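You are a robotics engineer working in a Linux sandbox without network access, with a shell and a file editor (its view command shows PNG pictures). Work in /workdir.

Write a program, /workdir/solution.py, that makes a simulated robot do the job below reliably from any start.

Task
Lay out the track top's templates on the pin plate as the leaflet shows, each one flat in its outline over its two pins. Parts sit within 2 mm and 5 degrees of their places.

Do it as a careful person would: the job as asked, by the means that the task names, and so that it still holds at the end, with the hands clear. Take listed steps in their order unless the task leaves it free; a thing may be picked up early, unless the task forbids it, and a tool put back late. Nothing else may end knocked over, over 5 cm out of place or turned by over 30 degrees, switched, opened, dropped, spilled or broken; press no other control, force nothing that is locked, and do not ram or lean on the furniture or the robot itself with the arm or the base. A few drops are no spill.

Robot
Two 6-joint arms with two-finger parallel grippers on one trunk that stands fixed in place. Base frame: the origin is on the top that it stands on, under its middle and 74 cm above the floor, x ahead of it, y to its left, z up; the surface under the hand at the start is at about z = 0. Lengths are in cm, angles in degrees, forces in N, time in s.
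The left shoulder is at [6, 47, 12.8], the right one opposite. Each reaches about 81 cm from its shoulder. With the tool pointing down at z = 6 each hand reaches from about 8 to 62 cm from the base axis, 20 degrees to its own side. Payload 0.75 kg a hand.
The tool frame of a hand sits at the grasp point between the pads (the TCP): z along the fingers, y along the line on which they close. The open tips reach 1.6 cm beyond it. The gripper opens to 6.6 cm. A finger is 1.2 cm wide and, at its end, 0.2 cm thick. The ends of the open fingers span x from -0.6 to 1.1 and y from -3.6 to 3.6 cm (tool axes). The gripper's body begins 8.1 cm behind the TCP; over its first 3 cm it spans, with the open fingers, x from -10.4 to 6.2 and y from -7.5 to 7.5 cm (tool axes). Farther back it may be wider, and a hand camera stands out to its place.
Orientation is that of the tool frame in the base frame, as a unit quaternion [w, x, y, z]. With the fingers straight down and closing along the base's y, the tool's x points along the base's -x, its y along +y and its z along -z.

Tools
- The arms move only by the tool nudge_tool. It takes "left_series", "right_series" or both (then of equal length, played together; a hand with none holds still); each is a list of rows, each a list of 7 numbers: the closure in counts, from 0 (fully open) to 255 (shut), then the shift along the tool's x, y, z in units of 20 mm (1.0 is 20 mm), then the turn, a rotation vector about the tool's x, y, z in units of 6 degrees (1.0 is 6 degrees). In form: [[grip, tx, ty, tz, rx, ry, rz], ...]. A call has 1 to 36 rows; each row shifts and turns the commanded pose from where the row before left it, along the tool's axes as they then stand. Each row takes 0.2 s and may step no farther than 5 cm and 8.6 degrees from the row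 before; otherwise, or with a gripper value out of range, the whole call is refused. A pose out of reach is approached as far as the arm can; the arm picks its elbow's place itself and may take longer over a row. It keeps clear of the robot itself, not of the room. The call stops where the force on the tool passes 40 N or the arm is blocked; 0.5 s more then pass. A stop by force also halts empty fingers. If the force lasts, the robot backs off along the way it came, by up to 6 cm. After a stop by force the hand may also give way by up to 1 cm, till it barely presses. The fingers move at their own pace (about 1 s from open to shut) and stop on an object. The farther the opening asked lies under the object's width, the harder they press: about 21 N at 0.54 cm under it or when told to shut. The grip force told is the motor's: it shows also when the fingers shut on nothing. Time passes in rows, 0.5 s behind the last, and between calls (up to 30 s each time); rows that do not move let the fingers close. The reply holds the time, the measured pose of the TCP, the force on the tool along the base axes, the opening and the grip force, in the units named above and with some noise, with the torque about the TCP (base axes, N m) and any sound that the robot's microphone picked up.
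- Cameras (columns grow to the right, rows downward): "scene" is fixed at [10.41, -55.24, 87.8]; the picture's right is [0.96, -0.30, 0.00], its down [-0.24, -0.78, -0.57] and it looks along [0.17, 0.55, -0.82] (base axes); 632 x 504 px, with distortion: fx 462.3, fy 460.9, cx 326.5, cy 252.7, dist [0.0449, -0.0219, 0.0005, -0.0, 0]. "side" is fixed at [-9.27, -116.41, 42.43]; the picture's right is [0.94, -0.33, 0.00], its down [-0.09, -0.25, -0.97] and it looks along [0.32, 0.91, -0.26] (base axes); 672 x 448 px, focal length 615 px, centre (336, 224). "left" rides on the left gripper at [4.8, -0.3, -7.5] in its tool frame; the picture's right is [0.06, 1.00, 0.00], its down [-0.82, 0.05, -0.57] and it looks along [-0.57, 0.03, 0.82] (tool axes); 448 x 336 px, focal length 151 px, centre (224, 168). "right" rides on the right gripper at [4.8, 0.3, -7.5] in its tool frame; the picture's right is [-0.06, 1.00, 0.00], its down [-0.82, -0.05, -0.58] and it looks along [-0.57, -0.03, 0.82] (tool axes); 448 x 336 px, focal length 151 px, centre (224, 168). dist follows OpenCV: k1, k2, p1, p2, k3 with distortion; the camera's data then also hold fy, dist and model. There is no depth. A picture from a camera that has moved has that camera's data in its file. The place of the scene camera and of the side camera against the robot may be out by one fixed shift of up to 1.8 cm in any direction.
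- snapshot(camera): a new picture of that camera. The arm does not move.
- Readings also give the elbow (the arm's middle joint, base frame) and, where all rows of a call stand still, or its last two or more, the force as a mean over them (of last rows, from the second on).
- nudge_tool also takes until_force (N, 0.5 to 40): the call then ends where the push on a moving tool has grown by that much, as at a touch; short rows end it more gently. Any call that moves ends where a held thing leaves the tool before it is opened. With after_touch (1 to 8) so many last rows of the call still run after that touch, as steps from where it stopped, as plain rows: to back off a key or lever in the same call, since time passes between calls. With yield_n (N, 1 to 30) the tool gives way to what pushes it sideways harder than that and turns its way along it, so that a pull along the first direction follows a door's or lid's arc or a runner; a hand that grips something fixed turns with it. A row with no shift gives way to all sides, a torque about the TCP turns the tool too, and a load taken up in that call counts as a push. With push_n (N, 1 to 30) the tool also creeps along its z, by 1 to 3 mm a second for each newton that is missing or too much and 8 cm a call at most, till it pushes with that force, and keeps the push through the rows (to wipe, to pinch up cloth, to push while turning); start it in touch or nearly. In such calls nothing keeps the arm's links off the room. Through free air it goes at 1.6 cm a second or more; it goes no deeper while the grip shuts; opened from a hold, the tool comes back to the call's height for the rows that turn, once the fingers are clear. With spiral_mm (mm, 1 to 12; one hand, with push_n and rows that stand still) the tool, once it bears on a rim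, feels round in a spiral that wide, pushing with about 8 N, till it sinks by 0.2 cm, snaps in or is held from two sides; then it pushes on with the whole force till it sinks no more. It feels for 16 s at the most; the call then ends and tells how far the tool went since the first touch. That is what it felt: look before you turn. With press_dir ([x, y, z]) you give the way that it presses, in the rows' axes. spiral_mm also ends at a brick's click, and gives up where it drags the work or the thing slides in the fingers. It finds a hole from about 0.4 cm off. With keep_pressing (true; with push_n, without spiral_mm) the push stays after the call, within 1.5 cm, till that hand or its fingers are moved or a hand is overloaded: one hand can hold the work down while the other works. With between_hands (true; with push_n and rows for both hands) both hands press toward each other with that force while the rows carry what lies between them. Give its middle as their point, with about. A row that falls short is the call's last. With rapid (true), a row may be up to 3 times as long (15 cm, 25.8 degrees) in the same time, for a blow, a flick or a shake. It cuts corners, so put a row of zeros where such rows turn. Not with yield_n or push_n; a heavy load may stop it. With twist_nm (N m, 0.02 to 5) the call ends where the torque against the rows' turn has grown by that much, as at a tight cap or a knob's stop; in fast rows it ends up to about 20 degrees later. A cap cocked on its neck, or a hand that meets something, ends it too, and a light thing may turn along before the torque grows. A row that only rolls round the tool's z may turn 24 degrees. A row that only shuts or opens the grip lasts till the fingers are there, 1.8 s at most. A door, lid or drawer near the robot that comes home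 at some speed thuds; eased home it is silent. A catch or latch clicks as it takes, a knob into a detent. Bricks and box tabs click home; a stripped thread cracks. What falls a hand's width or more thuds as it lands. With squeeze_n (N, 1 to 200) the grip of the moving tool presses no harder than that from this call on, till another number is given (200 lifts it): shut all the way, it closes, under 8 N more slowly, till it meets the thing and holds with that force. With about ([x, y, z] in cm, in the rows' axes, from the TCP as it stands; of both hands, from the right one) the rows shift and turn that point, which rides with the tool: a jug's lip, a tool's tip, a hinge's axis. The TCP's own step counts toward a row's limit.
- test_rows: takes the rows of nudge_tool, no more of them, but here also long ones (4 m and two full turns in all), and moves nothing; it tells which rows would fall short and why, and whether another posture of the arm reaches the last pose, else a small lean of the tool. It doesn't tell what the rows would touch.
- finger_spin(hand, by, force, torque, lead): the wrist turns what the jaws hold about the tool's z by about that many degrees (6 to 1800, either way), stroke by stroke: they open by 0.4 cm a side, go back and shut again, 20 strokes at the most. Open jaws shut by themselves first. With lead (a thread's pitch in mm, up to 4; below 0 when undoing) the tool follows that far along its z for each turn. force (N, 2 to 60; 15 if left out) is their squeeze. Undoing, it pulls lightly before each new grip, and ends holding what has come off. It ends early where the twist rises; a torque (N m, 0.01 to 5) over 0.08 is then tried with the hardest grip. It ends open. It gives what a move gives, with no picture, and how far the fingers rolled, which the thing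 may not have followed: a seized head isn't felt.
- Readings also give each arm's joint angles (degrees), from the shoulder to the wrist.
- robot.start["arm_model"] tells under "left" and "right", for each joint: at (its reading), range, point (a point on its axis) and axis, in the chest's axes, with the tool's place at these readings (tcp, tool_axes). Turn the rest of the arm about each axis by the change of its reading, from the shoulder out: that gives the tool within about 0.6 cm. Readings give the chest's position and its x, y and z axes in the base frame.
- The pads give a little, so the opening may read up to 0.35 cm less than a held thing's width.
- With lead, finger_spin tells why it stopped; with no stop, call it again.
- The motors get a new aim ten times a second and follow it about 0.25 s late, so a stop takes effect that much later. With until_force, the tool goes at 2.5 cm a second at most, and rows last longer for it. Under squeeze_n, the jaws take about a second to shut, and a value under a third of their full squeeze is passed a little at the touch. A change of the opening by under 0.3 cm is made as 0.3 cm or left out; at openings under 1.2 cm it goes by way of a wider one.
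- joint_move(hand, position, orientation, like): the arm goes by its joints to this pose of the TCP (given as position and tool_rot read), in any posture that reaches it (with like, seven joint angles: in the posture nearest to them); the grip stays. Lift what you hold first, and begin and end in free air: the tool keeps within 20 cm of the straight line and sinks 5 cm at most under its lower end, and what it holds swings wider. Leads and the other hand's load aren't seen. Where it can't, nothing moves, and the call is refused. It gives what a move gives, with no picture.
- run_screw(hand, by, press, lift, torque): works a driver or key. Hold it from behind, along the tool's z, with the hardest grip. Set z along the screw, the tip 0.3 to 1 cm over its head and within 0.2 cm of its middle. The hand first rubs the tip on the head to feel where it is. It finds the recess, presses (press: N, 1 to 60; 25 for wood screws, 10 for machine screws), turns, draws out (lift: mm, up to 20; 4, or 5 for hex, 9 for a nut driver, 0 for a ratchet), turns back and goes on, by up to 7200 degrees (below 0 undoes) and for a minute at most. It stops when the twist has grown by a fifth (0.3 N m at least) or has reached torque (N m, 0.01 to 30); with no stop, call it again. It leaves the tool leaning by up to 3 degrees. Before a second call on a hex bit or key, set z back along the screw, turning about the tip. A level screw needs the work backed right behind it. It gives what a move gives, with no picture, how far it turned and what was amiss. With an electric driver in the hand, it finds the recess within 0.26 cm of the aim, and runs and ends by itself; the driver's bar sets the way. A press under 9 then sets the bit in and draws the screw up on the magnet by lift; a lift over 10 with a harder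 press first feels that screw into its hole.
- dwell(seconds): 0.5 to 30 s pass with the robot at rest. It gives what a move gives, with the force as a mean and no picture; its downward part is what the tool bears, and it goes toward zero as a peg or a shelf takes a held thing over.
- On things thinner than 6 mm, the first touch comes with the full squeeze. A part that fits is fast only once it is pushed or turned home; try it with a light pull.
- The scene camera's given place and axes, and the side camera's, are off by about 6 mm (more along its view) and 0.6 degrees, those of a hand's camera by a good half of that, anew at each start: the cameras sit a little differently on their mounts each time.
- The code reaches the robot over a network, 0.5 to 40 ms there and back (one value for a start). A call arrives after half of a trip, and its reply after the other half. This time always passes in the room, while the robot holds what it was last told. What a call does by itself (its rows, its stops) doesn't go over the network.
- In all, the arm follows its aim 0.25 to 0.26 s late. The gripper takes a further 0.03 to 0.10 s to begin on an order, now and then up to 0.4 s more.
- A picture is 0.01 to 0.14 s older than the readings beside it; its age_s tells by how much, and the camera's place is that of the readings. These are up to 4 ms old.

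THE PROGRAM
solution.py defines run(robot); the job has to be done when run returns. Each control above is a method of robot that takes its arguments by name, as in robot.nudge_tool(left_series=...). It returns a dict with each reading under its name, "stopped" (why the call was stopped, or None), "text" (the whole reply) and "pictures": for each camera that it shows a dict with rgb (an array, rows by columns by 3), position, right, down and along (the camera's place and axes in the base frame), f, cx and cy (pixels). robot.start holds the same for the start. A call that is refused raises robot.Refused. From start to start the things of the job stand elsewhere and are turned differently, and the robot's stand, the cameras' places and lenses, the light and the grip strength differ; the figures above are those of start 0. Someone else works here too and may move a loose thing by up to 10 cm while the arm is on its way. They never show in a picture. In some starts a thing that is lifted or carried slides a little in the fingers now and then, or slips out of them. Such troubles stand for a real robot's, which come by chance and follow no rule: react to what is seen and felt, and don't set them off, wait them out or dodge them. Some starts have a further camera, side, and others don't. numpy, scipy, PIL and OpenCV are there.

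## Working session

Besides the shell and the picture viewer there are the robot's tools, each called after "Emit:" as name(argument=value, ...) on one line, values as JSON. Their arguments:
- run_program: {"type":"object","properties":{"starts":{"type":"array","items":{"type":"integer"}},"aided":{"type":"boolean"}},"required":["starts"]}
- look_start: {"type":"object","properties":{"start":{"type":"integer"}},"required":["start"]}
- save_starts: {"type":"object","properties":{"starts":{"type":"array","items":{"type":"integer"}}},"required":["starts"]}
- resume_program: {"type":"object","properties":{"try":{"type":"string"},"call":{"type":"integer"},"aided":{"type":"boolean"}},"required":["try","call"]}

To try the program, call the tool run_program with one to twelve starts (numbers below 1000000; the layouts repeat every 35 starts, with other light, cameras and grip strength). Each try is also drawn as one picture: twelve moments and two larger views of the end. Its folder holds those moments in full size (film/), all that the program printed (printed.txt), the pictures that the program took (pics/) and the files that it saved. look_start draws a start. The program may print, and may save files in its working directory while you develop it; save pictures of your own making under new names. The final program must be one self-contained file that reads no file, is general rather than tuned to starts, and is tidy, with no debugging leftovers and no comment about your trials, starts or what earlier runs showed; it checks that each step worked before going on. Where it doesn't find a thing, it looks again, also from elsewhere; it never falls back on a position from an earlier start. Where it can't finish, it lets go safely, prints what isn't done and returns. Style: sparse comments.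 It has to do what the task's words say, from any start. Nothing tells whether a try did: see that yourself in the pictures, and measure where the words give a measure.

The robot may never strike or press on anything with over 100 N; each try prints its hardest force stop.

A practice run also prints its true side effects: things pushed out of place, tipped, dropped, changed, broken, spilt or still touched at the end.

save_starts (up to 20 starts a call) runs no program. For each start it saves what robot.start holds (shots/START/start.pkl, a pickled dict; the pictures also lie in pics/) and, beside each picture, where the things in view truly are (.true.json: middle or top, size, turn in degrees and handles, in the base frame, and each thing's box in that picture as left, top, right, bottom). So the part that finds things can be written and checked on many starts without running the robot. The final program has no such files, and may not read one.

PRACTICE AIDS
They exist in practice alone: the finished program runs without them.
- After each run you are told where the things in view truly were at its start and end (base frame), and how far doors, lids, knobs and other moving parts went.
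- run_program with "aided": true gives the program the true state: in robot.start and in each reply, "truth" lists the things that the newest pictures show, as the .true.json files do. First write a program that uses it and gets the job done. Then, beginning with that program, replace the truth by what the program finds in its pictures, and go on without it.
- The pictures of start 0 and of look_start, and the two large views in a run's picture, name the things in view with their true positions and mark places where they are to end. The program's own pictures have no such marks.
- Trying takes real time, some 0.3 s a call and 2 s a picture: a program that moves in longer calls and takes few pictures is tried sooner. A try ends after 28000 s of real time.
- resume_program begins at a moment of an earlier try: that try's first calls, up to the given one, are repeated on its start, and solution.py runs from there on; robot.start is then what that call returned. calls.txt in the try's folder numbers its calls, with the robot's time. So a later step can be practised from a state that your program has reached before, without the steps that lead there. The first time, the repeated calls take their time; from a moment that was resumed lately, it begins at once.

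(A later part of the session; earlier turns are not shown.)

View /workdir/v/a.png

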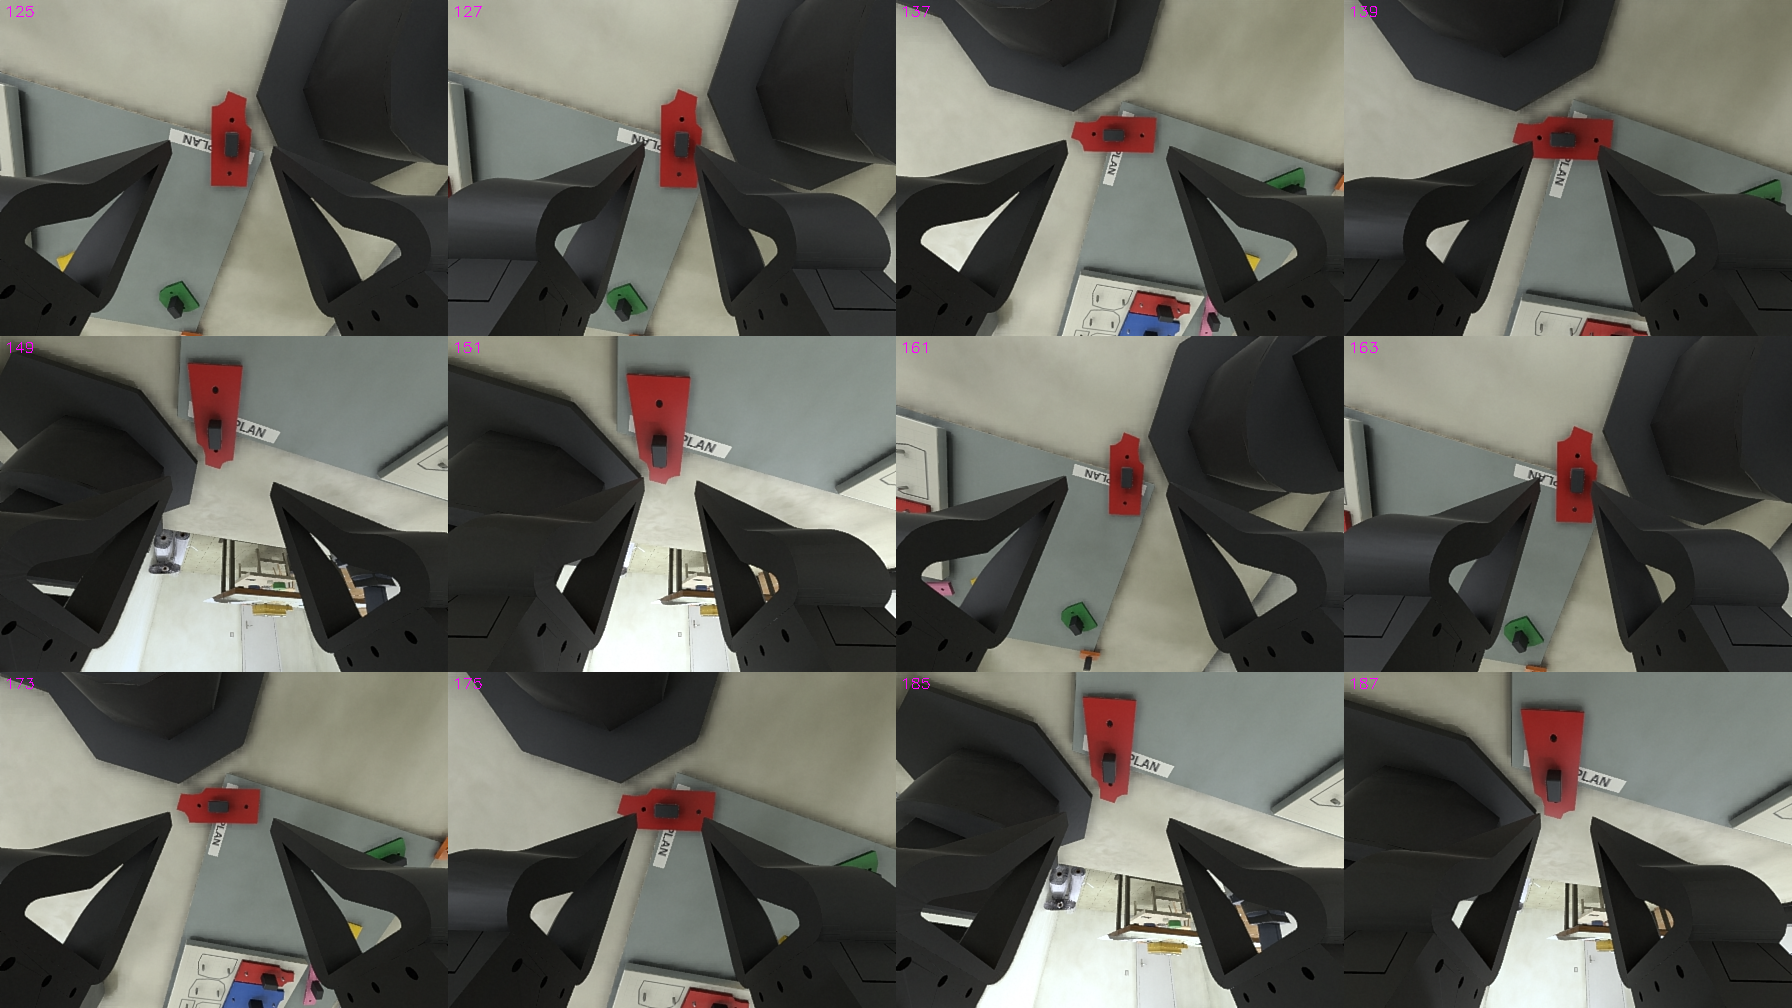

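```bash
cd /workdir && wc -l src/*.py && cat src/a_model.py src/c_kin.py
```

```text
  162 src/a_model.py
  314 src/b_vision.py
   95 src/c_kin.py
  217 src/d_motion.py
  467 src/e_job.py
 1255 total
"""Lays the track top's templates on the pin plate, in the leaflet's order.

The hand cameras do all measuring. Each arm is first calibrated on the plate's printed outlines, so
the working frame is the plate's: origin under its middle on the table, axes along its edges. Units: cm.
"""
from collections import namedtuple
from copy import copy
from itertools import product

import cv2
import numpy as np
from numpy.linalg import inv, norm
from scipy.linalg import block_diag
from scipy.optimize import least_squares
from scipy.spatial.transform import Rotation

BOARD_Z, PLATE_Z, PIN_HEIGHT = 0.9, 2.1, 0.8
PLATE_HALF = np.array([10.0, 15.2])
BOARD_LOW, BOARD_HIGH = np.array([-10.8, -39.0]), np.array([21.2, 39.0])
THICK, HEIGHT, HOLE_RADIUS, HANDLE_WIDTH = 0.4, 2.0, 0.21, 1.14

Kind = namedtuple("Kind", "colour outline holes handle")
Slot = namedtuple("Slot", "name kind x y yaw")


def mirrored(points):
    return [(x, -y) for x, y in points[::-1]]


def symmetric(half):
    return half + mirrored([p for p in half if p[1]])


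FRONT = [(-4.8, -2), (1.4, -2), (1.9, -1.4), (3, -1.2), (4.2, -1.3), (4.8, .5), (3.9, .8), (3.5, 1.4), (3.4, 2),
         (-4.8, 2)]
BACK = symmetric([(-4.8, -3.8), (1.4, -3.8), (2, -3.2), (3, -3), (4.2, -3.1), (4.8, -1.3), (4.4, -.7)])
SLEEVE = symmetric([(-4.2, -1.7), (2.6, -3), (3.1, -2), (3.9, -1.1), (4.2, 0)])
HOOD = [(-2.6, -2.2), (2.9, -2.2), (2.9, .4), (2.4, 1.7), (1.3, 2.4), (-.4, 2.4), (-2.2, 2), (-2.8, -.5)]
POCKET = symmetric([(-2, -1), (-1.2, -1.7), (2, -1.7)])
COLLAR = [(-3.8, -1.1), (3.8, -1.1), (3.8, .2), (3.1, .9), (1.5, 1.2), (-1.5, 1.2), (-3.1, .9), (-3.8, .2)]
HEM = symmetric([(-5.5, -1.1), (5.5, -1.1)])

# A template's frame: origin on its underside, x through both holes and along the handle.
KINDS = {
    "back": Kind("blue", BACK, (-3.8, 3.4), (-1.07, 1.07)),
    "right front": Kind("red", FRONT, (-3.3, 2.2), (-1.07, 1.07)),
    "left front": Kind("red", mirrored(FRONT), (-3.6, 2.6), (-1.07, 1.07)),
    "sleeve": Kind("yellow", SLEEVE, (-3.2, 3.2), (-1.07, 1.07)),
    "right hood": Kind("green", HOOD, (-1.7, 1.8), (-.97, 1.17)),
    "left hood": Kind("green", mirrored(HOOD), (-1.9, 2.1), (-.97, 1.17)),
    "pocket": Kind("orange", POCKET, (-1.4, 1.4), (-.77, .77)),
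    "collar": Kind("purple", COLLAR, (-2.8, 2.8), (-1.07, 1.07)),
    "hem band": Kind("pink", HEM, (-4.4, 4.4), (-1.07, 1.07)),
}
# In the order of the leaflet's steps.
SLOTS = [
    Slot("back", "back", 3.8, 6.1, 0),
    Slot("left front", "left front", 3.8, 12.2, 0),
    Slot("right front", "right front", 3.8, 0, 0),
    Slot("inner sleeve", "sleeve", 3.8, -5.3, 0),
    Slot("outer sleeve", "sleeve", 3.8, -10.6, 180),
    Slot("right hood", "right hood", -4.6, 6.7, 0),
    Slot("left hood", "left hood", -4.6, 11.8, 0),
    Slot("first pocket", "pocket", -3.4, 2, 0),
    Slot("second pocket", "pocket", -3.4, -2, 0),
    Slot("hem band", "hem band", -7, -1.7, 90),
    Slot("collar", "collar", -3, -9.2, 90),
]
# The leaflet leans back behind the board; its drawings are given as colour, y from its middle and height.
LEAFLET_X, LEAFLET_SLOPE, LEAFLET_HALF, LEAFLET_TOP = 23.0, .505, 21.0, 28.0
LEAFLET_PLACES = np.arange(-14, 14.1, .5)
DRAWINGS = [("blue", 4.6, 8.5), ("yellow", -1.2, 7.5), ("green", 6.5, 6.2),
            ("blue", -9.8, 8.3), ("yellow", -16, 8.4), ("green", -7.8, 5)]
# Lowest hue, highest hue and least saturation, after white balance.
COLOURS = {"red": (-13, 10, .33), "orange": (12, 32, .45), "yellow": (36, 60, .38), "green": (100, 155, .26),
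           "blue": (205, 238, .33), "purple": (248, 288, .28), "pink": (-52, -15, .23)}


# ---------------------------------------------------------------- geometry

def rot(vector):
    return cv2.Rodrigues(np.array(vector, float))[0]


def rotvec(matrix):
    return Rotation.from_matrix(matrix[:3, :3]).as_rotvec()


def pose(rotation=np.eye(3), position=(0, 0, 0)):
    result = np.eye(4)
    result[:3, :3], result[:3, 3] = rotation, position
    return result


def shift(x=0.0, y=0.0, z=0.0):
    return pose(position=(x, y, z))


def turn(axis, degrees):
    return pose(rot(np.eye(3)["xyz".index(axis)] * np.radians(degrees)))


def from_vector(v):
    return pose(rot(v[:3]), v[3:])


def to_vector(m):
    return np.r_[rotvec(m), m[:3, 3]]


def apply(m, points):
    return np.asarray(points) @ m[:3, :3].T + m[:3, 3]


def spread(degrees, lengths):
    """Information matrix of a pose with these standard deviations."""
    sigma = np.r_[np.radians(np.broadcast_to(degrees, 3)), np.broadcast_to(lengths, 3)]
    return np.diag(sigma ** -2.0)


def heading(m):
    return np.degrees(np.arctan2(m[1, 0], m[0, 0]))


def tilt(m):
    return np.degrees(np.arccos(min(1.0, abs(m[2, 2]))))


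def at_height(points, z):
    return np.c_[points, np.full(len(points), z)]


def slot_pose(slot):
    return shift(slot.x, slot.y, PLATE_Z) @ turn("z", slot.yaw)


def along_edges(polygon, step, margin=0.15):
    """Points along a closed polygon and the edge's direction at each."""
    points, directions = [], []
    polygon = np.array(polygon, float)
    for a, b in zip(polygon, np.roll(polygon, -1, axis=0)):
        length = norm(b - a)
        count = max(1, int((length - 2 * margin) / step))
        for s in margin + (np.arange(count) + .5) / count * (length - 2 * margin):
            points.append(a + (b - a) * s / length)
            directions.append((b - a) / length)
    return np.array(points), np.array(directions)


def handle_corners(kind):
    return np.array(list(product(KINDS[kind].handle, (-HANDLE_WIDTH / 2, HANDLE_WIDTH / 2), (THICK, HEIGHT))))


def printed_lines(slots):
    points, directions = [np.zeros((0, 3))], [np.zeros((0, 3))]
    for slot in slots:
        p, d = along_edges(KINDS[slot.kind].outline, .35)
        points.append(apply(slot_pose(slot), at_height(p, 0)))
        directions.append(at_height(d, 0) @ slot_pose(slot)[:3, :3].T)
    return np.vstack(points), np.vstack(directions)


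# ---------------------------------------------------------------- kinematics

JOINTS = (0, 1, 3, 4, 5, 6)
DOWN = pose(np.diag([-1.0, 1, -1]))


class Chain:
    """An arm's kinematics as its readings tell them; the wrist's three axes meet in a point."""

    def __init__(self, model, chest):
        self.axes, self.points, m = [], [], np.eye(4)
        for i in JOINTS:
            axis, point = np.array(model["axis"][i]), np.array(model["point"][i]) + chest
            self.axes.append(np.round(m[:3, :3] @ axis))
            self.points.append(apply(m, point))
            r = rot(-axis / norm(axis) * np.radians(model["at"][i]))
            m = m @ pose(r, point - r @ point)
        self.home = m @ pose(np.array(model["tool_axes"]).T, np.array(model["tcp"]) + chest)
        self.home[:3, :3] = np.round(self.home[:3, :3])
        self.limits = np.array(model["range"])[list(JOINTS)]
        upper = self.points[2] - self.points[1]
        self.upper, self.crank = norm(upper), np.arctan2(upper[0], upper[2])
        self.fore, self.hand = norm(self.points[4] - self.points[2]), norm(self.home[:3, 3] - self.points[4])

    def forward(self, angles):
        m = np.eye(4)
        for axis, point, angle in zip(self.axes, self.points, np.radians(angles)):
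            r = rot(axis * angle)
            m = m @ pose(r, point - r @ point)
        return m @ self.home

    def wrist(self, m):
        return m[:3, 3] - self.hand * m[:3, 2] - self.points[1]

    def elbow(self, angles):
        """Where the elbow stands over the ground, from the arm's foot."""
        azimuth, shoulder = np.radians(angles[:2])
        return rot(self.axes[0] * azimuth)[:2, 0] * self.upper * np.sin(shoulder + self.crank)

    def inverse(self, m):
        w = self.wrist(m)
        a, b = self.upper, self.fore
        c, azimuth = np.clip(norm(w), 2, a + b - 1e-6), np.arctan2(w[1], w[0])
        shoulder = np.arctan2(norm(w[:2]), w[2]) - np.arccos((a * a + c * c - b * b) / (2 * a * c)) - self.crank
        elbow = np.pi - np.arccos((a * a + b * b - c * c) / (2 * a * b)) + self.crank
        r = (rot((0, 0, azimuth)) @ rot((0, shoulder + elbow, 0))).T @ m[:3, :3] @ self.home[:3, :3].T
        roll, spin = np.arctan2(r[1, 2], r[0, 2]), np.arctan2(r[2, 1], -r[2, 0])
        pitch = np.arccos(np.clip(r[2, 2], -1, 1))
        return np.degrees([azimuth * self.axes[0][2], shoulder, elbow, roll * self.axes[3][2], pitch,
                           spin * self.axes[5][2]])


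class Calibration:
    """Maps readings to the plate's frame: six joint offsets, the camera's mount and the arm's foot."""

    SIGMA = np.r_[20, .4, .4, 2.5, 2.5, 3, np.radians([.4] * 3), [.25] * 3, 40, 40, .06]

    def __init__(self, chain, foot):
        self.chain, self.views = chain, []
        self.values = np.r_[np.zeros(12), foot]
        self.prior = self.values.copy()

    def correction(self, angles, values):
        return shift(*values[12:]) @ self.chain.forward(angles + values[:6]) @ inv(self.chain.forward(angles))

    def tool(self, read):
        return self.correction(self.chain.inverse(read), self.values) @ read

    def camera(self, read, angles, values=None):
        values = self.values if values is None else values
        return self.correction(angles, values) @ read @ from_vector(values[6:12])

    def angles(self, tool):
        """Joint readings at which the tool truly has this pose."""
        angles = self.chain.inverse(shift(*-self.values[12:]) @ tool) - self.values[:6]
        angles[5] = (angles[5] + 180) % 360 - 180
        return angles

    def learn(self, read, angles, fit):
        covariance = inv(fit.info + spread(10, 10)) + inv(spread(.06, .025))
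        self.views.append((read, angles, inv(fit.pose), np.linalg.cholesky(inv(covariance)).T))
        self.solve()
        misfits = norm(self.errors(self.values), axis=1)
        if len(misfits) > 4 and misfits.max() > 16:
            del self.views[misfits.argmax()]
            self.solve()

    def errors(self, values):
        return np.array([root @ to_vector(seen @ self.camera(r, q, values)) for r, q, seen, root in self.views])

    def solve(self):
        self.values = least_squares(lambda v: np.r_[self.errors(v).ravel(), (v - self.prior) / self.SIGMA],
                                    self.values, x_scale=self.SIGMA, max_nfev=8).x
```

```bash
cd /workdir && cat src/d_motion.py
```

```text
# ---------------------------------------------------------------- motion

Load = namedtuple("Load", "kind pose")
OPENING = 6.6
FIRST_LOOK = 30.0  # the search for the plate begins this far ahead of the robot
WALL_Y = 61.0
FRICTION = np.array([[.15, -.2, .1, .12, .3, .1], [-.15, -2.05, -.85, -.1, -.2, -.15]])
TRIFLE = np.array([.04, .35, .12, .1, .1, .1])
BODY = np.array(list(product((-10.4, -2, 6.2), (-7.5, 0, 7.5), (-8.1, -12))))


class Setback(Exception):
    """A step did not work; it may be tried again."""


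class Impasse(Exception):
    """The job can't go on."""


def hand_at(x, y, z, yaw=0.0, pitch=0.0, roll=0.0):
    return shift(x, y, z) @ turn("z", yaw) @ DOWN @ turn("y", pitch) @ turn("x", roll)


def hinge(value, start, scale):
    return np.sum((np.maximum(np.asarray(value) - start, 0) / scale) ** 2)


class Arm:
    """One arm. Its poses are the tool's true ones in the plate's frame; it makes up for its joints' friction."""

    def __init__(self, robot, side):
        self.robot, self.side, self.sign = robot, side, 1 if side == "left" else -1
        self.chain = Chain(robot.start["arm_model"][side], np.array(robot.start["chest position"]))
        self.calibration = Calibration(self.chain, (-FIRST_LOOK, 0, 0))
        self.grip, self.load, self.parked = 0, None, False
        self.leaflet = LEAFLET_PLACES
        self.take(robot.start)
        self.lose_track()
        self.goal = self.tool

    def take(self, reply):
        w, *xyz = reply[f"{self.side}_tool_rot"]
        self.reading = pose(Rotation.from_quat([*xyz, w]).as_matrix(), reply[f"{self.side}_position"])
        self.angles = self.chain.inverse(self.reading)
        self.width = reply[f"{self.side}_gripper_width"]

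    def lose_track(self):
        """After a stop the commanded pose is only known roughly."""
        self.command, self.adrift = self.reading, True
        self.backward, self.trim = np.zeros(6, int), np.zeros((2, 6))

    def anchor(self):
        """Makes the commanded pose known again; needs free air."""
        x, y, z, w = Rotation.from_matrix(self.command[:3, :3]).as_quat()
        like = np.insert(self.chain.inverse(self.command), 2, 0)
        self.adrift = False
        self.order(self.robot.joint_move, hand=self.side, position=self.command[:3, 3].tolist(),
                   orientation=[w, x, y, z], like=like.tolist())

    def order(self, control, **arguments):
        try:
            reply = control(**arguments)
        except self.robot.Refused as refusal:
            self.lose_track()
            raise Setback(f"the {self.side} arm refused a move: {refusal}") from refusal
        self.take(reply)
        if reply["stopped"]:
            self.lose_track()
            raise Setback(f"the {self.side} arm was stopped: {reply['stopped']}")

    @property
    def tool(self):
        return self.calibration.tool(self.reading)

    @property
    def foot(self):
        return (self.chain.points[0] + self.calibration.values[12:])[:2]

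    def holding(self, m):
        """The tool's pose that puts the held template at m."""
        return m @ inv(self.load.pose)

    def look(self):
        view = View(self.robot.snapshot(camera=self.side)["pictures"][self.side])
        view.camera = self.calibration.camera(view.read, self.angles)
        return view

    def into_leaflet(self, points):
        """How far any of the points lies behind the leaflet's face; below nought if all are clear of it."""
        x, y, z = np.transpose(points)
        within = LEAFLET_HALF - np.maximum(y - self.leaflet[-1], self.leaflet[0] - y)
        return np.min([x - LEAFLET_X - LEAFLET_SLOPE * z, within, LEAFLET_TOP - z], 0).max()

    def strain(self, tool):
        """Nought for an easy pose; over ten where the arm can't go or would touch something."""
        angles = self.calibration.angles(tool)
        low, high = self.chain.limits.T
        margins = np.minimum(angles - low, high - angles)
        bend = angles[2] - np.degrees(self.chain.crank)
        body = apply(tool, BODY)
        from_base = body[:, :2] - self.calibration.values[12:14]
        joints = hinge(-margins, -14, 3) + hinge(-bend, -45, 18) + hinge(-bend, -24, 2) + hinge(bend, 128, 6)
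        table = hinge(-body[:, 2].min(), -6, .5)
        leaflet = hinge(self.into_leaflet(body), -2, .8)
        robot = hinge(-norm(from_base, axis=1).min(), -8, 1.2) + hinge(-norm(tool[:2, 3] - self.foot), -15, 1.5)
        wall = hinge(from_base[:, 1].max(), WALL_Y - 4.5, 1) + hinge(self.sign * self.chain.elbow(angles)[1], 2.5, 1.2)
        return joints + table + leaflet + robot + wall

    def path(self, start, goal):
        """Poses on an arc about the arm's foot; the hand turns the way that its wrist allows."""
        a, b = (complex(*(m[:2, 3] - self.foot)) for m in (start, goal))
        swing = np.angle(b / a)
        spin = np.radians(self.calibration.angles(goal)[5] - self.calibration.angles(start)[5])
        change = goal[:3, :3] @ start[:3, :3].T
        twist = np.arctan2(change[1, 0] - change[0, 1], change[0, 0] + change[1, 1])
        twist += 2 * np.pi * round((swing - self.chain.axes[5][2] * spin - twist) / (2 * np.pi))
        lean = rotvec(rot((0, 0, -twist)) @ change)
        length = norm([abs(b) - abs(a), swing * max(abs(a), abs(b)), goal[2, 3] - start[2, 3]])
        count = int(max(length / 2.4, np.degrees(np.hypot(twist, norm(lean))) / 7)) + 1
        poses = []
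        for t in np.arange(1, count + 1) / count:
            p = (abs(a) + t * (abs(b) - abs(a))) * np.exp(1j * (np.angle(a) + t * swing))
            poses.append(pose(rot((0, 0, t * twist)) @ rot(t * lean) @ start[:3, :3],
                              (*(self.foot + (p.real, p.imag)), start[2, 3] + t * (goal[2, 3] - start[2, 3]))))
        return poses

    def within(self, tool, nearest, farthest):
        """The pose, moved to between these distances from the arm's foot."""
        out = tool[:2, 3] - self.foot
        return shift(*out * (np.clip(norm(out), nearest, farthest) / norm(out) - 1)) @ tool

    def eased(self, tool):
        """The pose, or an easier one near it; a stretched arm's readings can't be trusted."""
        options = [self.within(tool, 18 + step, 60 - 1.5 * step) for step in range(15)]
        return min(options, key=lambda m: self.strain(m) + norm(m - tool) / 4)

    def route(self, start, goal):
        """The direct path, or one at another distance from the arm's foot where that is easier."""
        ends = max(self.strain(start), self.strain(goal))
        options = []
        for ring in (None, (24, 46), (28, 38), (30, 30)):
            stops = [start, *(self.within(m, *ring) for m in (start, goal) if ring), goal]
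            poses = [m for a, b in zip(stops, stops[1:]) for m in self.path(a, b)]
            options.append((max(self.strain(m) for m in poses), poses))
            if options[-1][0] < ends + 2:
                break
        return min(options, key=lambda option: option[0])[1]

    def swing(self, tool, rise):
        """The motion that takes the tool this much higher by the shoulder alone."""
        shoulder = self.chain.points[1] + self.calibration.values[12:]
        axis = np.cross(apply(tool, (0, 0, -self.chain.hand)) - shoulder, (0, 0, 1))
        r = rot(axis * rise / np.cross(axis, tool[:3, 3] - shoulder)[2])
        return pose(r, shoulder - r @ shoulder)

    def lead(self):
        """How far each joint's aim must lead it against friction, given the way that it goes."""
        radius = norm(self.command[:2, 3] - self.chain.points[0][:2])
        leads = FRICTION + self.trim
        leads[1, 1] -= .04 * (radius - 40)
        return leads[self.backward, range(6)]

    def rows_to(self, target):
        step, rows = to_vector(inv(self.command) @ target), []
        for left in range(int(max(norm(step[3:]) / 4.8, np.degrees(norm(step[:3])) / 8.4)) + 1, 0, -1):
            step = to_vector(inv(self.command) @ target) / left
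            rows.append([self.grip, *(step[3:] / 2).tolist(), *(np.degrees(step[:3]) / 6).tolist()])
            self.command = self.command @ from_vector(step)
        return rows

    def follow(self, poses, gain):
        """Goes through the poses and learns from what each joint misses. None is turned back for a trifle."""
        rows, asked, aim, self.goal = [], self.angles, self.chain.inverse(self.command), poses[-1]
        for m in poses:
            change = self.calibration.angles(m) - asked
            moving = abs(change) > np.where((change < 0) == self.backward, .03, TRIFLE)
            self.backward = np.where(moving, change < 0, self.backward)
            asked = asked + change * moving
            aim = np.where(moving, asked + self.lead(), aim)
            rows += self.rows_to(self.chain.forward(aim))
        self.play(rows + [self.still_row()])
        self.trim[self.backward, range(6)] += gain * np.clip(asked - self.angles, -.6, .6)
        self.trim = np.clip(self.trim, -.8, .8)

    def still_row(self):
        return [self.grip, 0, 0, 0, 0, 0, 0]

    def play(self, rows):
        for first in range(0, len(rows), 36):
            self.order(self.robot.nudge_tool, **{f"{self.side}_series": rows[first:first + 36]})

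    def set_opening(self, width, wait=False):
        self.grip = int(round(255 * (1 - width / OPENING)))
        if wait:
            self.play([self.still_row()])

    def travel(self, goal):
        """A long move; both its ends must be clear of everything."""
        if self.adrift:
            self.anchor()
        self.trim, self.parked = self.trim / 2, False
        self.follow(self.route(self.tool, goal), .3)

    def approach(self, goal, touching=False):
        self.follow(self.path(self.tool, goal), 0 if touching else .6)

    def rise(self, height):
        """Goes straight up from where the tool is."""
        if self.tool[2, 3] < height:
            self.approach(shift(z=height - self.tool[2, 3]) @ self.tool, touching=True)

    def park(self):
        if not self.parked:
            self.travel(hand_at(self.foot[0] + 24, self.foot[1] - 3 * self.sign, 20))
            self.parked = True
```

```bash
cd /workdir && cat src/e_job.py
```

```text
# ---------------------------------------------------------------- the job

Sighting = namedtuple("Sighting", "kind pose weight")
Plan = namedtuple("Plan", "cost arm grasp target slot")
HOVER, CARRY_Z, SAFE_Z = 5.0, 5.8, 8.5
RELAY_COST, INFEASIBLE = 1.6, 12.0
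MOST_SETBACKS = 24


def grasps(kind, seating):
    """Tool poses in a template's frame that pinch its handle, each with its cost.

    For seating, only those that leave the template in the camera's view.
    """
    leans = (0, -10, 10, -20, 20) if seating else (0, -10, 10, -20, 20, -30, 30)
    for yaw, pitch in product((0, 180) if seating else (0, 180, 90, 270), leans):
        height = THICK + .38 + .6 * (abs(np.sin(np.radians(pitch))) + np.cos(np.radians(pitch)))
        grasp = hand_at(np.mean(KINDS[kind].handle), 0, height, yaw, pitch) @ shift(z=-1)
        yield grasp, (pitch / (27 if pitch > 0 else 20)) ** 2 + (.6 if yaw % 180 else 0.0)


def grasp_width(kind, grasp):
    return HANDLE_WIDTH if abs(grasp[1, 1]) > .7 else np.ptp(KINDS[kind].handle)


def targets(slot):
    return [slot_pose(slot) @ turn("z", yaw) for yaw in ((0, 180) if slot.kind == "hem band" else (0,))]


def hole_miss(kind, m, target):
    """How far the worse hole lies beside its place."""
    holes = [(x, 0, 0) for x in KINDS[kind].holes]
    return norm((apply(m, holes) - apply(target, holes))[:, :2], axis=1).max()


def hole_height(kind, m, target):
    return apply(inv(target) @ m, [(x, 0, 0) for x in KINDS[kind].holes])[:, 2].max()


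def extent(kind):
    return norm(KINDS[kind].outline, axis=1).max()


def colour_of(thing):
    return KINDS[thing.kind].colour


def distance(a, b):
    return norm(a[:2, 3] - b[:2, 3])


def same(a, b):
    return colour_of(a) == colour_of(b) and distance(a.pose, b.pose) < 3.2


def alike(a, b, length, degrees):
    return distance(a, b) < length and norm(rotvec(inv(a) @ b)) < np.radians(degrees)


def cheapest(plans):
    return min(plans, key=lambda plan: plan.cost)


class Job:
    def __init__(self, robot):
        self.arms = [Arm(robot, "left"), Arm(robot, "right")]
        self.arm = self.arms[1]
        self.loose, self.glimpses, self.laid, self.mishaps = [], [], [], []
        self.surveyed = False

    def open_slots(self, colour=None):
        return [s for s in SLOTS if s not in self.laid and colour in (None, colour_of(s))]

    def use(self, arm):
        """Only one arm is out at a time."""
        for other in self.arms:
            if other is not arm:
                self.arm = other
                other.park()
        self.arm = arm
        arm.set_opening(OPENING)

    # ------------------------------------------------------------ seeing

    def calibrate(self, arm):
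        """Looks at the plate from several postures until the arm's model foretells what the camera sees."""
        s, lines, learnt = arm.sign, printed_lines(SLOTS), arm.calibration.views
        views = [(-3, 6 * s, 19, 0, 12), (1, 8 * s, 12), (-5, -3 * s, 11, -90 * s), (1, 4 * s, 12, 180),
                 (-7, 14 * s, 13, -130 * s, -18), (0, -4 * s, 11, 40 * s, 0, 0), (-6, 2 * s, 12, -60 * s, 24),
                 (-9, 6 * s, 16), (3, 12 * s, 16, -45 * s), (-2, 0, 15, 0, 10)]
        self.use(arm)
        for spot in views * 2:
            arm.travel(arm.eased(hand_at(*spot)))
            view = arm.look()
            fit = fit_plate(view, view.camera, lines, spread(1, .5), (4, 3, 2, 1.5, 1.5)) if len(learnt) > 2 else None
            if fit is None or fit.share < .7:
                fit = search_plate(view, view.camera, 5 if learnt else 13)
            if fit.inliers > 150 and fit.share > .6:
                surprise = norm((fit.pose - view.camera)[:3, 3])
                arm.calibration.learn(view.read, arm.angles, fit)
                if len(learnt) >= 7 and surprise < .2:
                    return
        if len(learnt) < 5:
            raise Impasse(f"the {arm.side} camera does not find the pin plate")

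    def sight(self, view, colour):
        """The loose templates of a colour in this view. They are remembered, and so are patches that fit none."""
        view, kinds, found = view.without(self.laid, colour), {s.kind for s in self.open_slots(colour)}, []
        eye = view.camera[:3, 3]
        for pixels in blobs(view.masks[colour]):
            ground = view.on_plane(pixels, BOARD_Z)
            middle = np.median(ground, 0)
            area = cv2.contourArea(cv2.convexHull(np.float32(ground[:, :2])))
            drawing = self.arm.into_leaflet(np.linspace(eye, middle, 50)) > 1.3
            if 1 < area < 160 and norm(middle[:2] - eye[:2]) < 2.2 * eye[2] + 5 and not drawing:
                score, kind, fit = recognise(view, kinds, pixels)
                if score > .42 and fit.inliers >= 15:
                    found.append(Sighting(kind, resting(view, kind, fit), score * fit.inliers))
                else:
                    self.glimpses.append(Sighting(kind, shift(*middle), 0))
        found.sort(key=lambda s: -s.weight)
        found = [s for i, s in enumerate(found) if all(distance(s.pose, t.pose) > 3 for t in found[:i])]
        for sighting in found:
            if all(s.weight < sighting.weight for s in self.loose if same(s, sighting)):
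                self.forget(sighting)
                self.loose.append(sighting)
        return found

    def forget(self, sighting):
        self.loose = [s for s in self.loose if not same(s, sighting)]
        self.glimpses = [s for s in self.glimpses if not same(s, sighting)]

    def scan(self, arm, spot):
        self.use(arm)
        arm.travel(arm.eased(spot))
        view = arm.look()
        for colour in {colour_of(s) for s in self.open_slots()}:
            self.sight(view, colour)
        return view

    def survey(self):
        """Calibrates both arms, and finds the templates and how far the leaflet reaches to either side."""
        views = []
        for arm in self.arms[::-1]:
            self.calibrate(arm)
            views += [self.scan(arm, hand_at(x, y * arm.sign, 19, 0, 12)) for x, y in ((2, 5), (8, 27), (-13, 27))]
        scores = np.max([leaflet_evidence(view) for view in views], 0).sum(0)
        if scores.max() > 3.5:
            for arm in self.arms:
                arm.leaflet = LEAFLET_PLACES[scores > scores.max() - .6]
        self.surveyed = True

    def candidates(self, colour):
        """Known loose templates of a colour, any on the plate first. From afar, mirror twins may be mixed up."""
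        kinds = [s.kind for s in self.open_slots(colour)]
        known = sorted((s for s in self.loose if colour_of(s) == colour),
                       key=lambda s: (not on_plate(s.pose[:3, 3], 2), -s.weight))
        return [s if s.kind in kinds else s._replace(kind=kinds[0]) for s in known]

    def handiest(self, spot):
        return min(self.arms, key=lambda arm: self.effort(arm, spot) + (arm is not self.arm))

    def lookouts(self, colour, height):
        """Places to look from: over each unexplained patch of the colour, and all over the table."""
        near, explained = self.arm.tool[:2, 3], list(self.loose)
        places = [near, *product((-16, -3, 10), (-48, -34, -19, -3, 3, 19, 34, 47))]
        for place, yaw in sorted(product(places, (0, 180)), key=lambda p: norm(p[0] - near) + p[1] / 15):
            for glimpse in self.glimpses[::-1]:
                if colour_of(glimpse) == colour and not any(same(glimpse, s) for s in explained):
                    explained.append(glimpse)
                    spots = [hand_at(*glimpse.pose[:2, 3], height - 4, side) for side in (0, 180, 90, 270)]
                    yield from sorted(spots, key=lambda spot: self.effort(self.handiest(spot), spot))[:2]
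            yield hand_at(*place, height, yaw, 10)

    def find(self, colour):
        """A loose template of this colour; looks around while any is missing."""
        for height in (15, 21, 13):
            for spot in self.lookouts(colour, height):
                if len(self.candidates(colour)) >= len(self.open_slots(colour)):
                    break
                arm = self.handiest(spot)
                if self.effort(arm, arm.eased(spot)) < 4:
                    self.scan(arm, spot)
            if self.candidates(colour):
                return self.candidates(colour)[0]
        raise Impasse(f"no {colour} template is found")

    def locate(self, view):
        """Corrects a view's camera pose by the outlines that are still uncovered."""
        if self.open_slots():
            fit = fit_plate(view, view.camera, printed_lines(self.open_slots()), spread(.12, .04), (2.5, 2, 1.5))
            if fit.inliers >= 25 and fit.share > .5:
                view.camera = fit.pose
        return view

    def is_laid(self, view, slot, slack):
        """Whether the slot's template lies flat over its pins, the right way round."""
        kind, view = slot.kind, view.without([s for s in self.laid if s != slot], colour_of(slot))
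        fits = [fit_template(view, kind, inv(view.camera) @ slot_pose(slot) @ turn("z", yaw), spread((3, 3, 4), .3),
                             (4, 3, 2, 2)) for yaw in (0, 180)]
        fit = max(fits, key=lambda f: rating(view, kind, f))
        m = view.camera @ fit.pose
        return (fit.inliers >= 25 and fit.share > .6 and hole_height(kind, m, slot_pose(slot)) < .3 + slack
                and min(hole_miss(kind, m, target) for target in targets(slot)) < .18 + slack)

    def confirm(self, slot, slack=0.0):
        """Checks a slot from where the hand is and, if in doubt, from above it."""
        for yaw in (None, 0, 180):
            if yaw is not None:
                spot = hand_at(slot.x, slot.y, SAFE_Z + 1, yaw, 10)
                self.use(self.handiest(spot))
                self.arm.travel(self.arm.eased(spot))
            if self.is_laid(self.locate(self.arm.look()), slot, slack):
                return True
        return False

    # ------------------------------------------------------------ planning

    def choose_slot(self, sighting):
        """Of two like templates, the one further left takes the place further left."""
        slots = sorted((s for s in self.open_slots() if s.kind == sighting.kind), key=lambda s: s.y)
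        twins = [s for s in self.candidates(colour_of(sighting)) if not same(s, sighting)]
        return slots[-1] if sighting.pose[1, 3] > (twins[0].pose[1, 3] if twins else 0) else slots[0]

    def effort(self, arm, tool):
        """A pose of the hand in which something has gone wrong before counts as harder."""
        return arm.strain(tool) + 2 * sum(alike(tool, m, 1.5, 25) for m in self.mishaps)

    def picks(self, kind, source, seating):
        """The easiest ways to take a template."""
        plans = []
        for arm, (grasp, cost) in product(self.arms, grasps(kind, seating)):
            tool = source @ grasp
            plans.append(Plan(cost + self.effort(arm, tool) + (tilt(tool) / 45) ** 2, arm, grasp, None, None))
        return sorted(plans, key=lambda plan: plan.cost)[:20]

    def best_move(self, picks, goals):
        return cheapest(p._replace(cost=p.cost + self.effort(p.arm, goal @ p.grasp), target=goal)
                        for p, goal in product(picks, goals))

    def rests(self, sighting):
        """Free level places for a template: before the board, where both hands reach, and beside the plate."""
        others = [s for s in self.loose if not same(s, sighting)]
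        for yaw in range(0, 360, 45):
            depth = apply(turn("z", yaw), at_height(KINDS[sighting.kind].outline, 0))[:, 0].max()
            places = [(BOARD_LOW[0] - 1 - depth, y, 0) for y in (0, 5, -5, 10, -10)]
            for place in places + list(product((-3, 6), (-31, -23, 23, 31), [BOARD_Z])):
                rest = shift(*place) @ turn("z", yaw)
                if all(distance(rest, s.pose) > extent(s.kind) + extent(sighting.kind) + .5 for s in others):
                    yield rest

    def plan(self, sighting):
        """The move straight to the slot or, where that is awkward, to a rest for a new grip."""
        kind, slot = sighting.kind, self.choose_slot(sighting)
        best = self.best_move(self.picks(kind, sighting.pose, True), targets(slot))._replace(slot=slot)
        if best.cost > RELAY_COST:
            picks = self.picks(kind, sighting.pose, False)
            for rest in self.rests(sighting):
                first = self.best_move(picks, [rest])
                cost = first.cost + RELAY_COST + distance(rest, sighting.pose) / 200
                if cost < best.cost:
                    cost += self.best_move(self.picks(kind, rest, True), targets(slot)).cost
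                    best = cheapest([best, first._replace(cost=cost)])
        return best

    # ------------------------------------------------------------ handling

    def close_in(self, sighting):
        """Brings a hand over the template until the view from there agrees with the plan."""
        for _ in range(5):
            plan = self.plan(sighting)
            self.forget(sighting)
            if plan.cost > INFEASIBLE:
                raise Setback(f"the {sighting.kind} is out of reach")
            self.use(plan.arm)
            self.arm.travel(sighting.pose @ shift(z=HOVER) @ plan.grasp)
            seen = self.sight(self.arm.look(), colour_of(sighting))
            if not seen:
                raise Setback(f"the {sighting.kind} is not where it was")
            fresh = min(seen, key=lambda s: distance(s.pose, sighting.pose))
            if fresh.kind == "hem band" and fresh.pose[:2, 0] @ sighting.pose[:2, 0] < 0:
                fresh = fresh._replace(pose=fresh.pose @ turn("z", 180))
            if fresh.kind == sighting.kind and alike(fresh.pose, sighting.pose, 1.5, 12):
                return fresh, plan
            sighting = fresh
        raise Setback(f"the {sighting.kind} is not seen clearly")

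    def pick(self, sighting, grasp):
        """Pinches the handle and lifts the template."""
        arm, kind, m = self.arm, sighting.kind, sighting.pose
        width = grasp_width(kind, grasp)
        arm.set_opening(width + 2.2)
        arm.approach(m @ shift(z=2.2) @ grasp)
        view = arm.look().without(self.laid, colour_of(sighting))
        fit = fit_template(view, kind, inv(view.camera) @ m, spread(1.5, .15), (4, 3, 2, 2))
        if fit.share < .5:
            raise Setback(f"the {kind} has moved")
        m = resting(view, kind, fit)
        arm.set_opening(width + 1.4)
        for height in (1.4, .5, 0, 0, 0):
            arm.approach(m @ shift(z=height) @ grasp)
            if np.all(abs((inv(m @ grasp) @ arm.tool)[:3, 3]) < .2):
                break
        arm.set_opening(0, wait=True)
        if not width - .4 < arm.width < width + .3:
            raise Setback(f"the fingers missed the {kind}")
        self.forget(sighting)
        arm.load = Load(kind, inv(arm.tool) @ m)
        arm.rise(arm.tool[2, 3] + 1.5)
        arm.approach(arm.holding(shift(*m[:2, 3], max(CARRY_Z, m[2, 3] + 2.5)) @ turn("z", heading(m))))
        self.check_hold()

    def check_hold(self):
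        if self.arm.width < .5:
            raise Setback(f"the {self.arm.load.kind} has slipped out")

    def measure(self, settled=True):
        """Finds how the template sits in the fingers; returns its pose."""
        arm = self.arm
        self.check_hold()
        kind, view = arm.load.kind, arm.look()
        held = inv(view.camera) @ arm.tool @ arm.load.pose
        score, fit = fit_held(view.without(self.laid, colour_of(arm.load)), kind, held, settled)
        if score > .35 and fit.inliers >= 14:
            held = fit.pose
        elif not settled:
            raise Setback(f"the {kind} is not seen in the fingers")
        arm.load = Load(kind, inv(arm.tool) @ view.camera @ held)
        return self.locate(view).camera @ held

    def carry(self, target):
        self.arm.travel(self.arm.holding(shift(z=CARRY_Z - target[2, 3]) @ target))
        self.check_hold()

    def line_up(self, target):
        """Steers by the camera until a swing of the shoulder alone will bring the holes onto the pins.

        Returns the target as the arm's model has to take it.
        """
        arm, kind = self.arm, self.arm.load.kind
        for step, clearance in enumerate([1.6, 1.0] + [.7] * 10):
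            m = self.measure(settled=step > 0)
            believed = arm.tool @ arm.load.pose @ inv(m) @ target
            drop = m[2, 3] - target[2, 3] - PIN_HEIGHT
            if step > 1 and hole_miss(kind, arm.swing(arm.holding(m), -drop) @ m, target) < .06 + .005 * step:
                break
            entry = arm.holding(shift(z=PIN_HEIGHT) @ believed)
            arm.approach(arm.swing(entry, clearance) @ entry)
        return believed

    def seat(self, target):
        """Lowers the holes over the pins and presses the template home."""
        arm, kind = self.arm, self.arm.load.kind
        for _ in range(5):
            believed = self.line_up(target)
            for depth in (.25, -.2):
                if self.height_over(believed) > PIN_HEIGHT - .3:
                    arm.approach(arm.swing(arm.tool, depth - self.height_over(believed)) @ arm.tool, touching=True)
            if self.height_over(believed) < PIN_HEIGHT - .25:
                for depth, enough in ((-.1, .15), (-.4, .22), (-.8, .35)):
                    arm.approach(arm.holding(shift(z=depth) @ believed), touching=True)
                    if self.height_over(believed) < enough:
                        return
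            arm.rise(arm.tool[2, 3] + 2.2)
        raise Setback(f"the {kind} does not go onto its pins")

    def height_over(self, target):
        return hole_height(self.arm.load.kind, self.arm.tool @ self.arm.load.pose, target)

    def set_down(self, rest):
        arm, kind = self.arm, self.arm.load.kind
        self.carry(rest)
        for height in (2.2, 1.1, .3, -.3):
            arm.approach(arm.holding(shift(z=height) @ rest), touching=height < 1)
        self.let_go()
        self.loose.append(Sighting(kind, rest, np.inf))

    def let_go(self):
        arm = self.arm
        arm.set_opening(min(OPENING, max(arm.width, HANDLE_WIDTH) + 1.1), wait=True)
        arm.load = None
        arm.rise(arm.tool[2, 3] + 2.2)
        arm.set_opening(OPENING)
        arm.rise(SAFE_Z)

    def move_one(self, sighting):
        for slot in self.open_slots(colour_of(sighting)):
            if distance(slot_pose(slot), sighting.pose) < .7 and self.confirm(slot):
                self.forget(sighting)
                self.laid.append(slot)
                return
        sighting, plan = self.close_in(sighting)
        self.pick(sighting, plan.grasp)
        if plan.slot is None:
            self.set_down(plan.target)
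            return
        self.measure(settled=False)
        self.carry(plan.target)
        self.seat(plan.target)
        self.let_go()
        if not self.confirm(plan.slot):
            raise Setback(f"the {plan.slot.name} does not lie flat in its outline")
        self.laid.append(plan.slot)

    def empty_hand(self):
        """What the hand still holds after a setback is set down on the nearest free place."""
        arm = self.arm
        if arm.load and arm.width > .5:
            m = arm.tool @ arm.load.pose
            arm.rise(arm.tool[2, 3] + CARRY_Z + .5 - m[2, 3])
            self.set_down(min(self.rests(Sighting(arm.load.kind, m, 0)),
                              key=lambda rest: arm.strain(arm.holding(rest)) + distance(rest, m) / 10))
        else:
            self.let_go()

    def recover(self):
        """Frees the hand; returns whether that worked."""
        for _ in range(3):
            try:
                self.empty_hand()
                return True
            except Setback as setback:
                print(setback)
        return False

    def inspect(self):
        """Looks at all templates once more; with no outline free, the camera's pose is less sure."""
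        for slot in sorted(self.laid, key=lambda s: s.y * -self.arm.sign):
            if not self.confirm(slot, slack=.12):
                self.laid.remove(slot)
                raise Setback(f"the {slot.name} no longer lies in its outline")

    def work(self):
        for _ in range(MOST_SETBACKS):
            try:
                if not self.surveyed:
                    self.survey()
                for _ in range(3 * len(SLOTS)):
                    if self.open_slots():
                        self.move_one(self.find(colour_of(self.open_slots()[0])))
                self.inspect()
                return
            except Setback as setback:
                print(setback)
                self.mishaps.append(self.arm.goal)
                if not self.recover():
                    return

    def withdraw(self):
        for self.arm in (self.arm, *self.arms):
            try:
                if not self.arm.parked:
                    self.let_go()
                    self.arm.park()
            except Setback as setback:
                print(setback)


def run(robot):
    job = Job(robot)
    try:
        job.work()
    except Impasse as impasse:
        print(impasse)
    job.withdraw()
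    missing = [slot.name for slot in job.open_slots()]
    print("Not laid: " + ", ".join(missing) if missing else "All templates lie in their outlines.")
```

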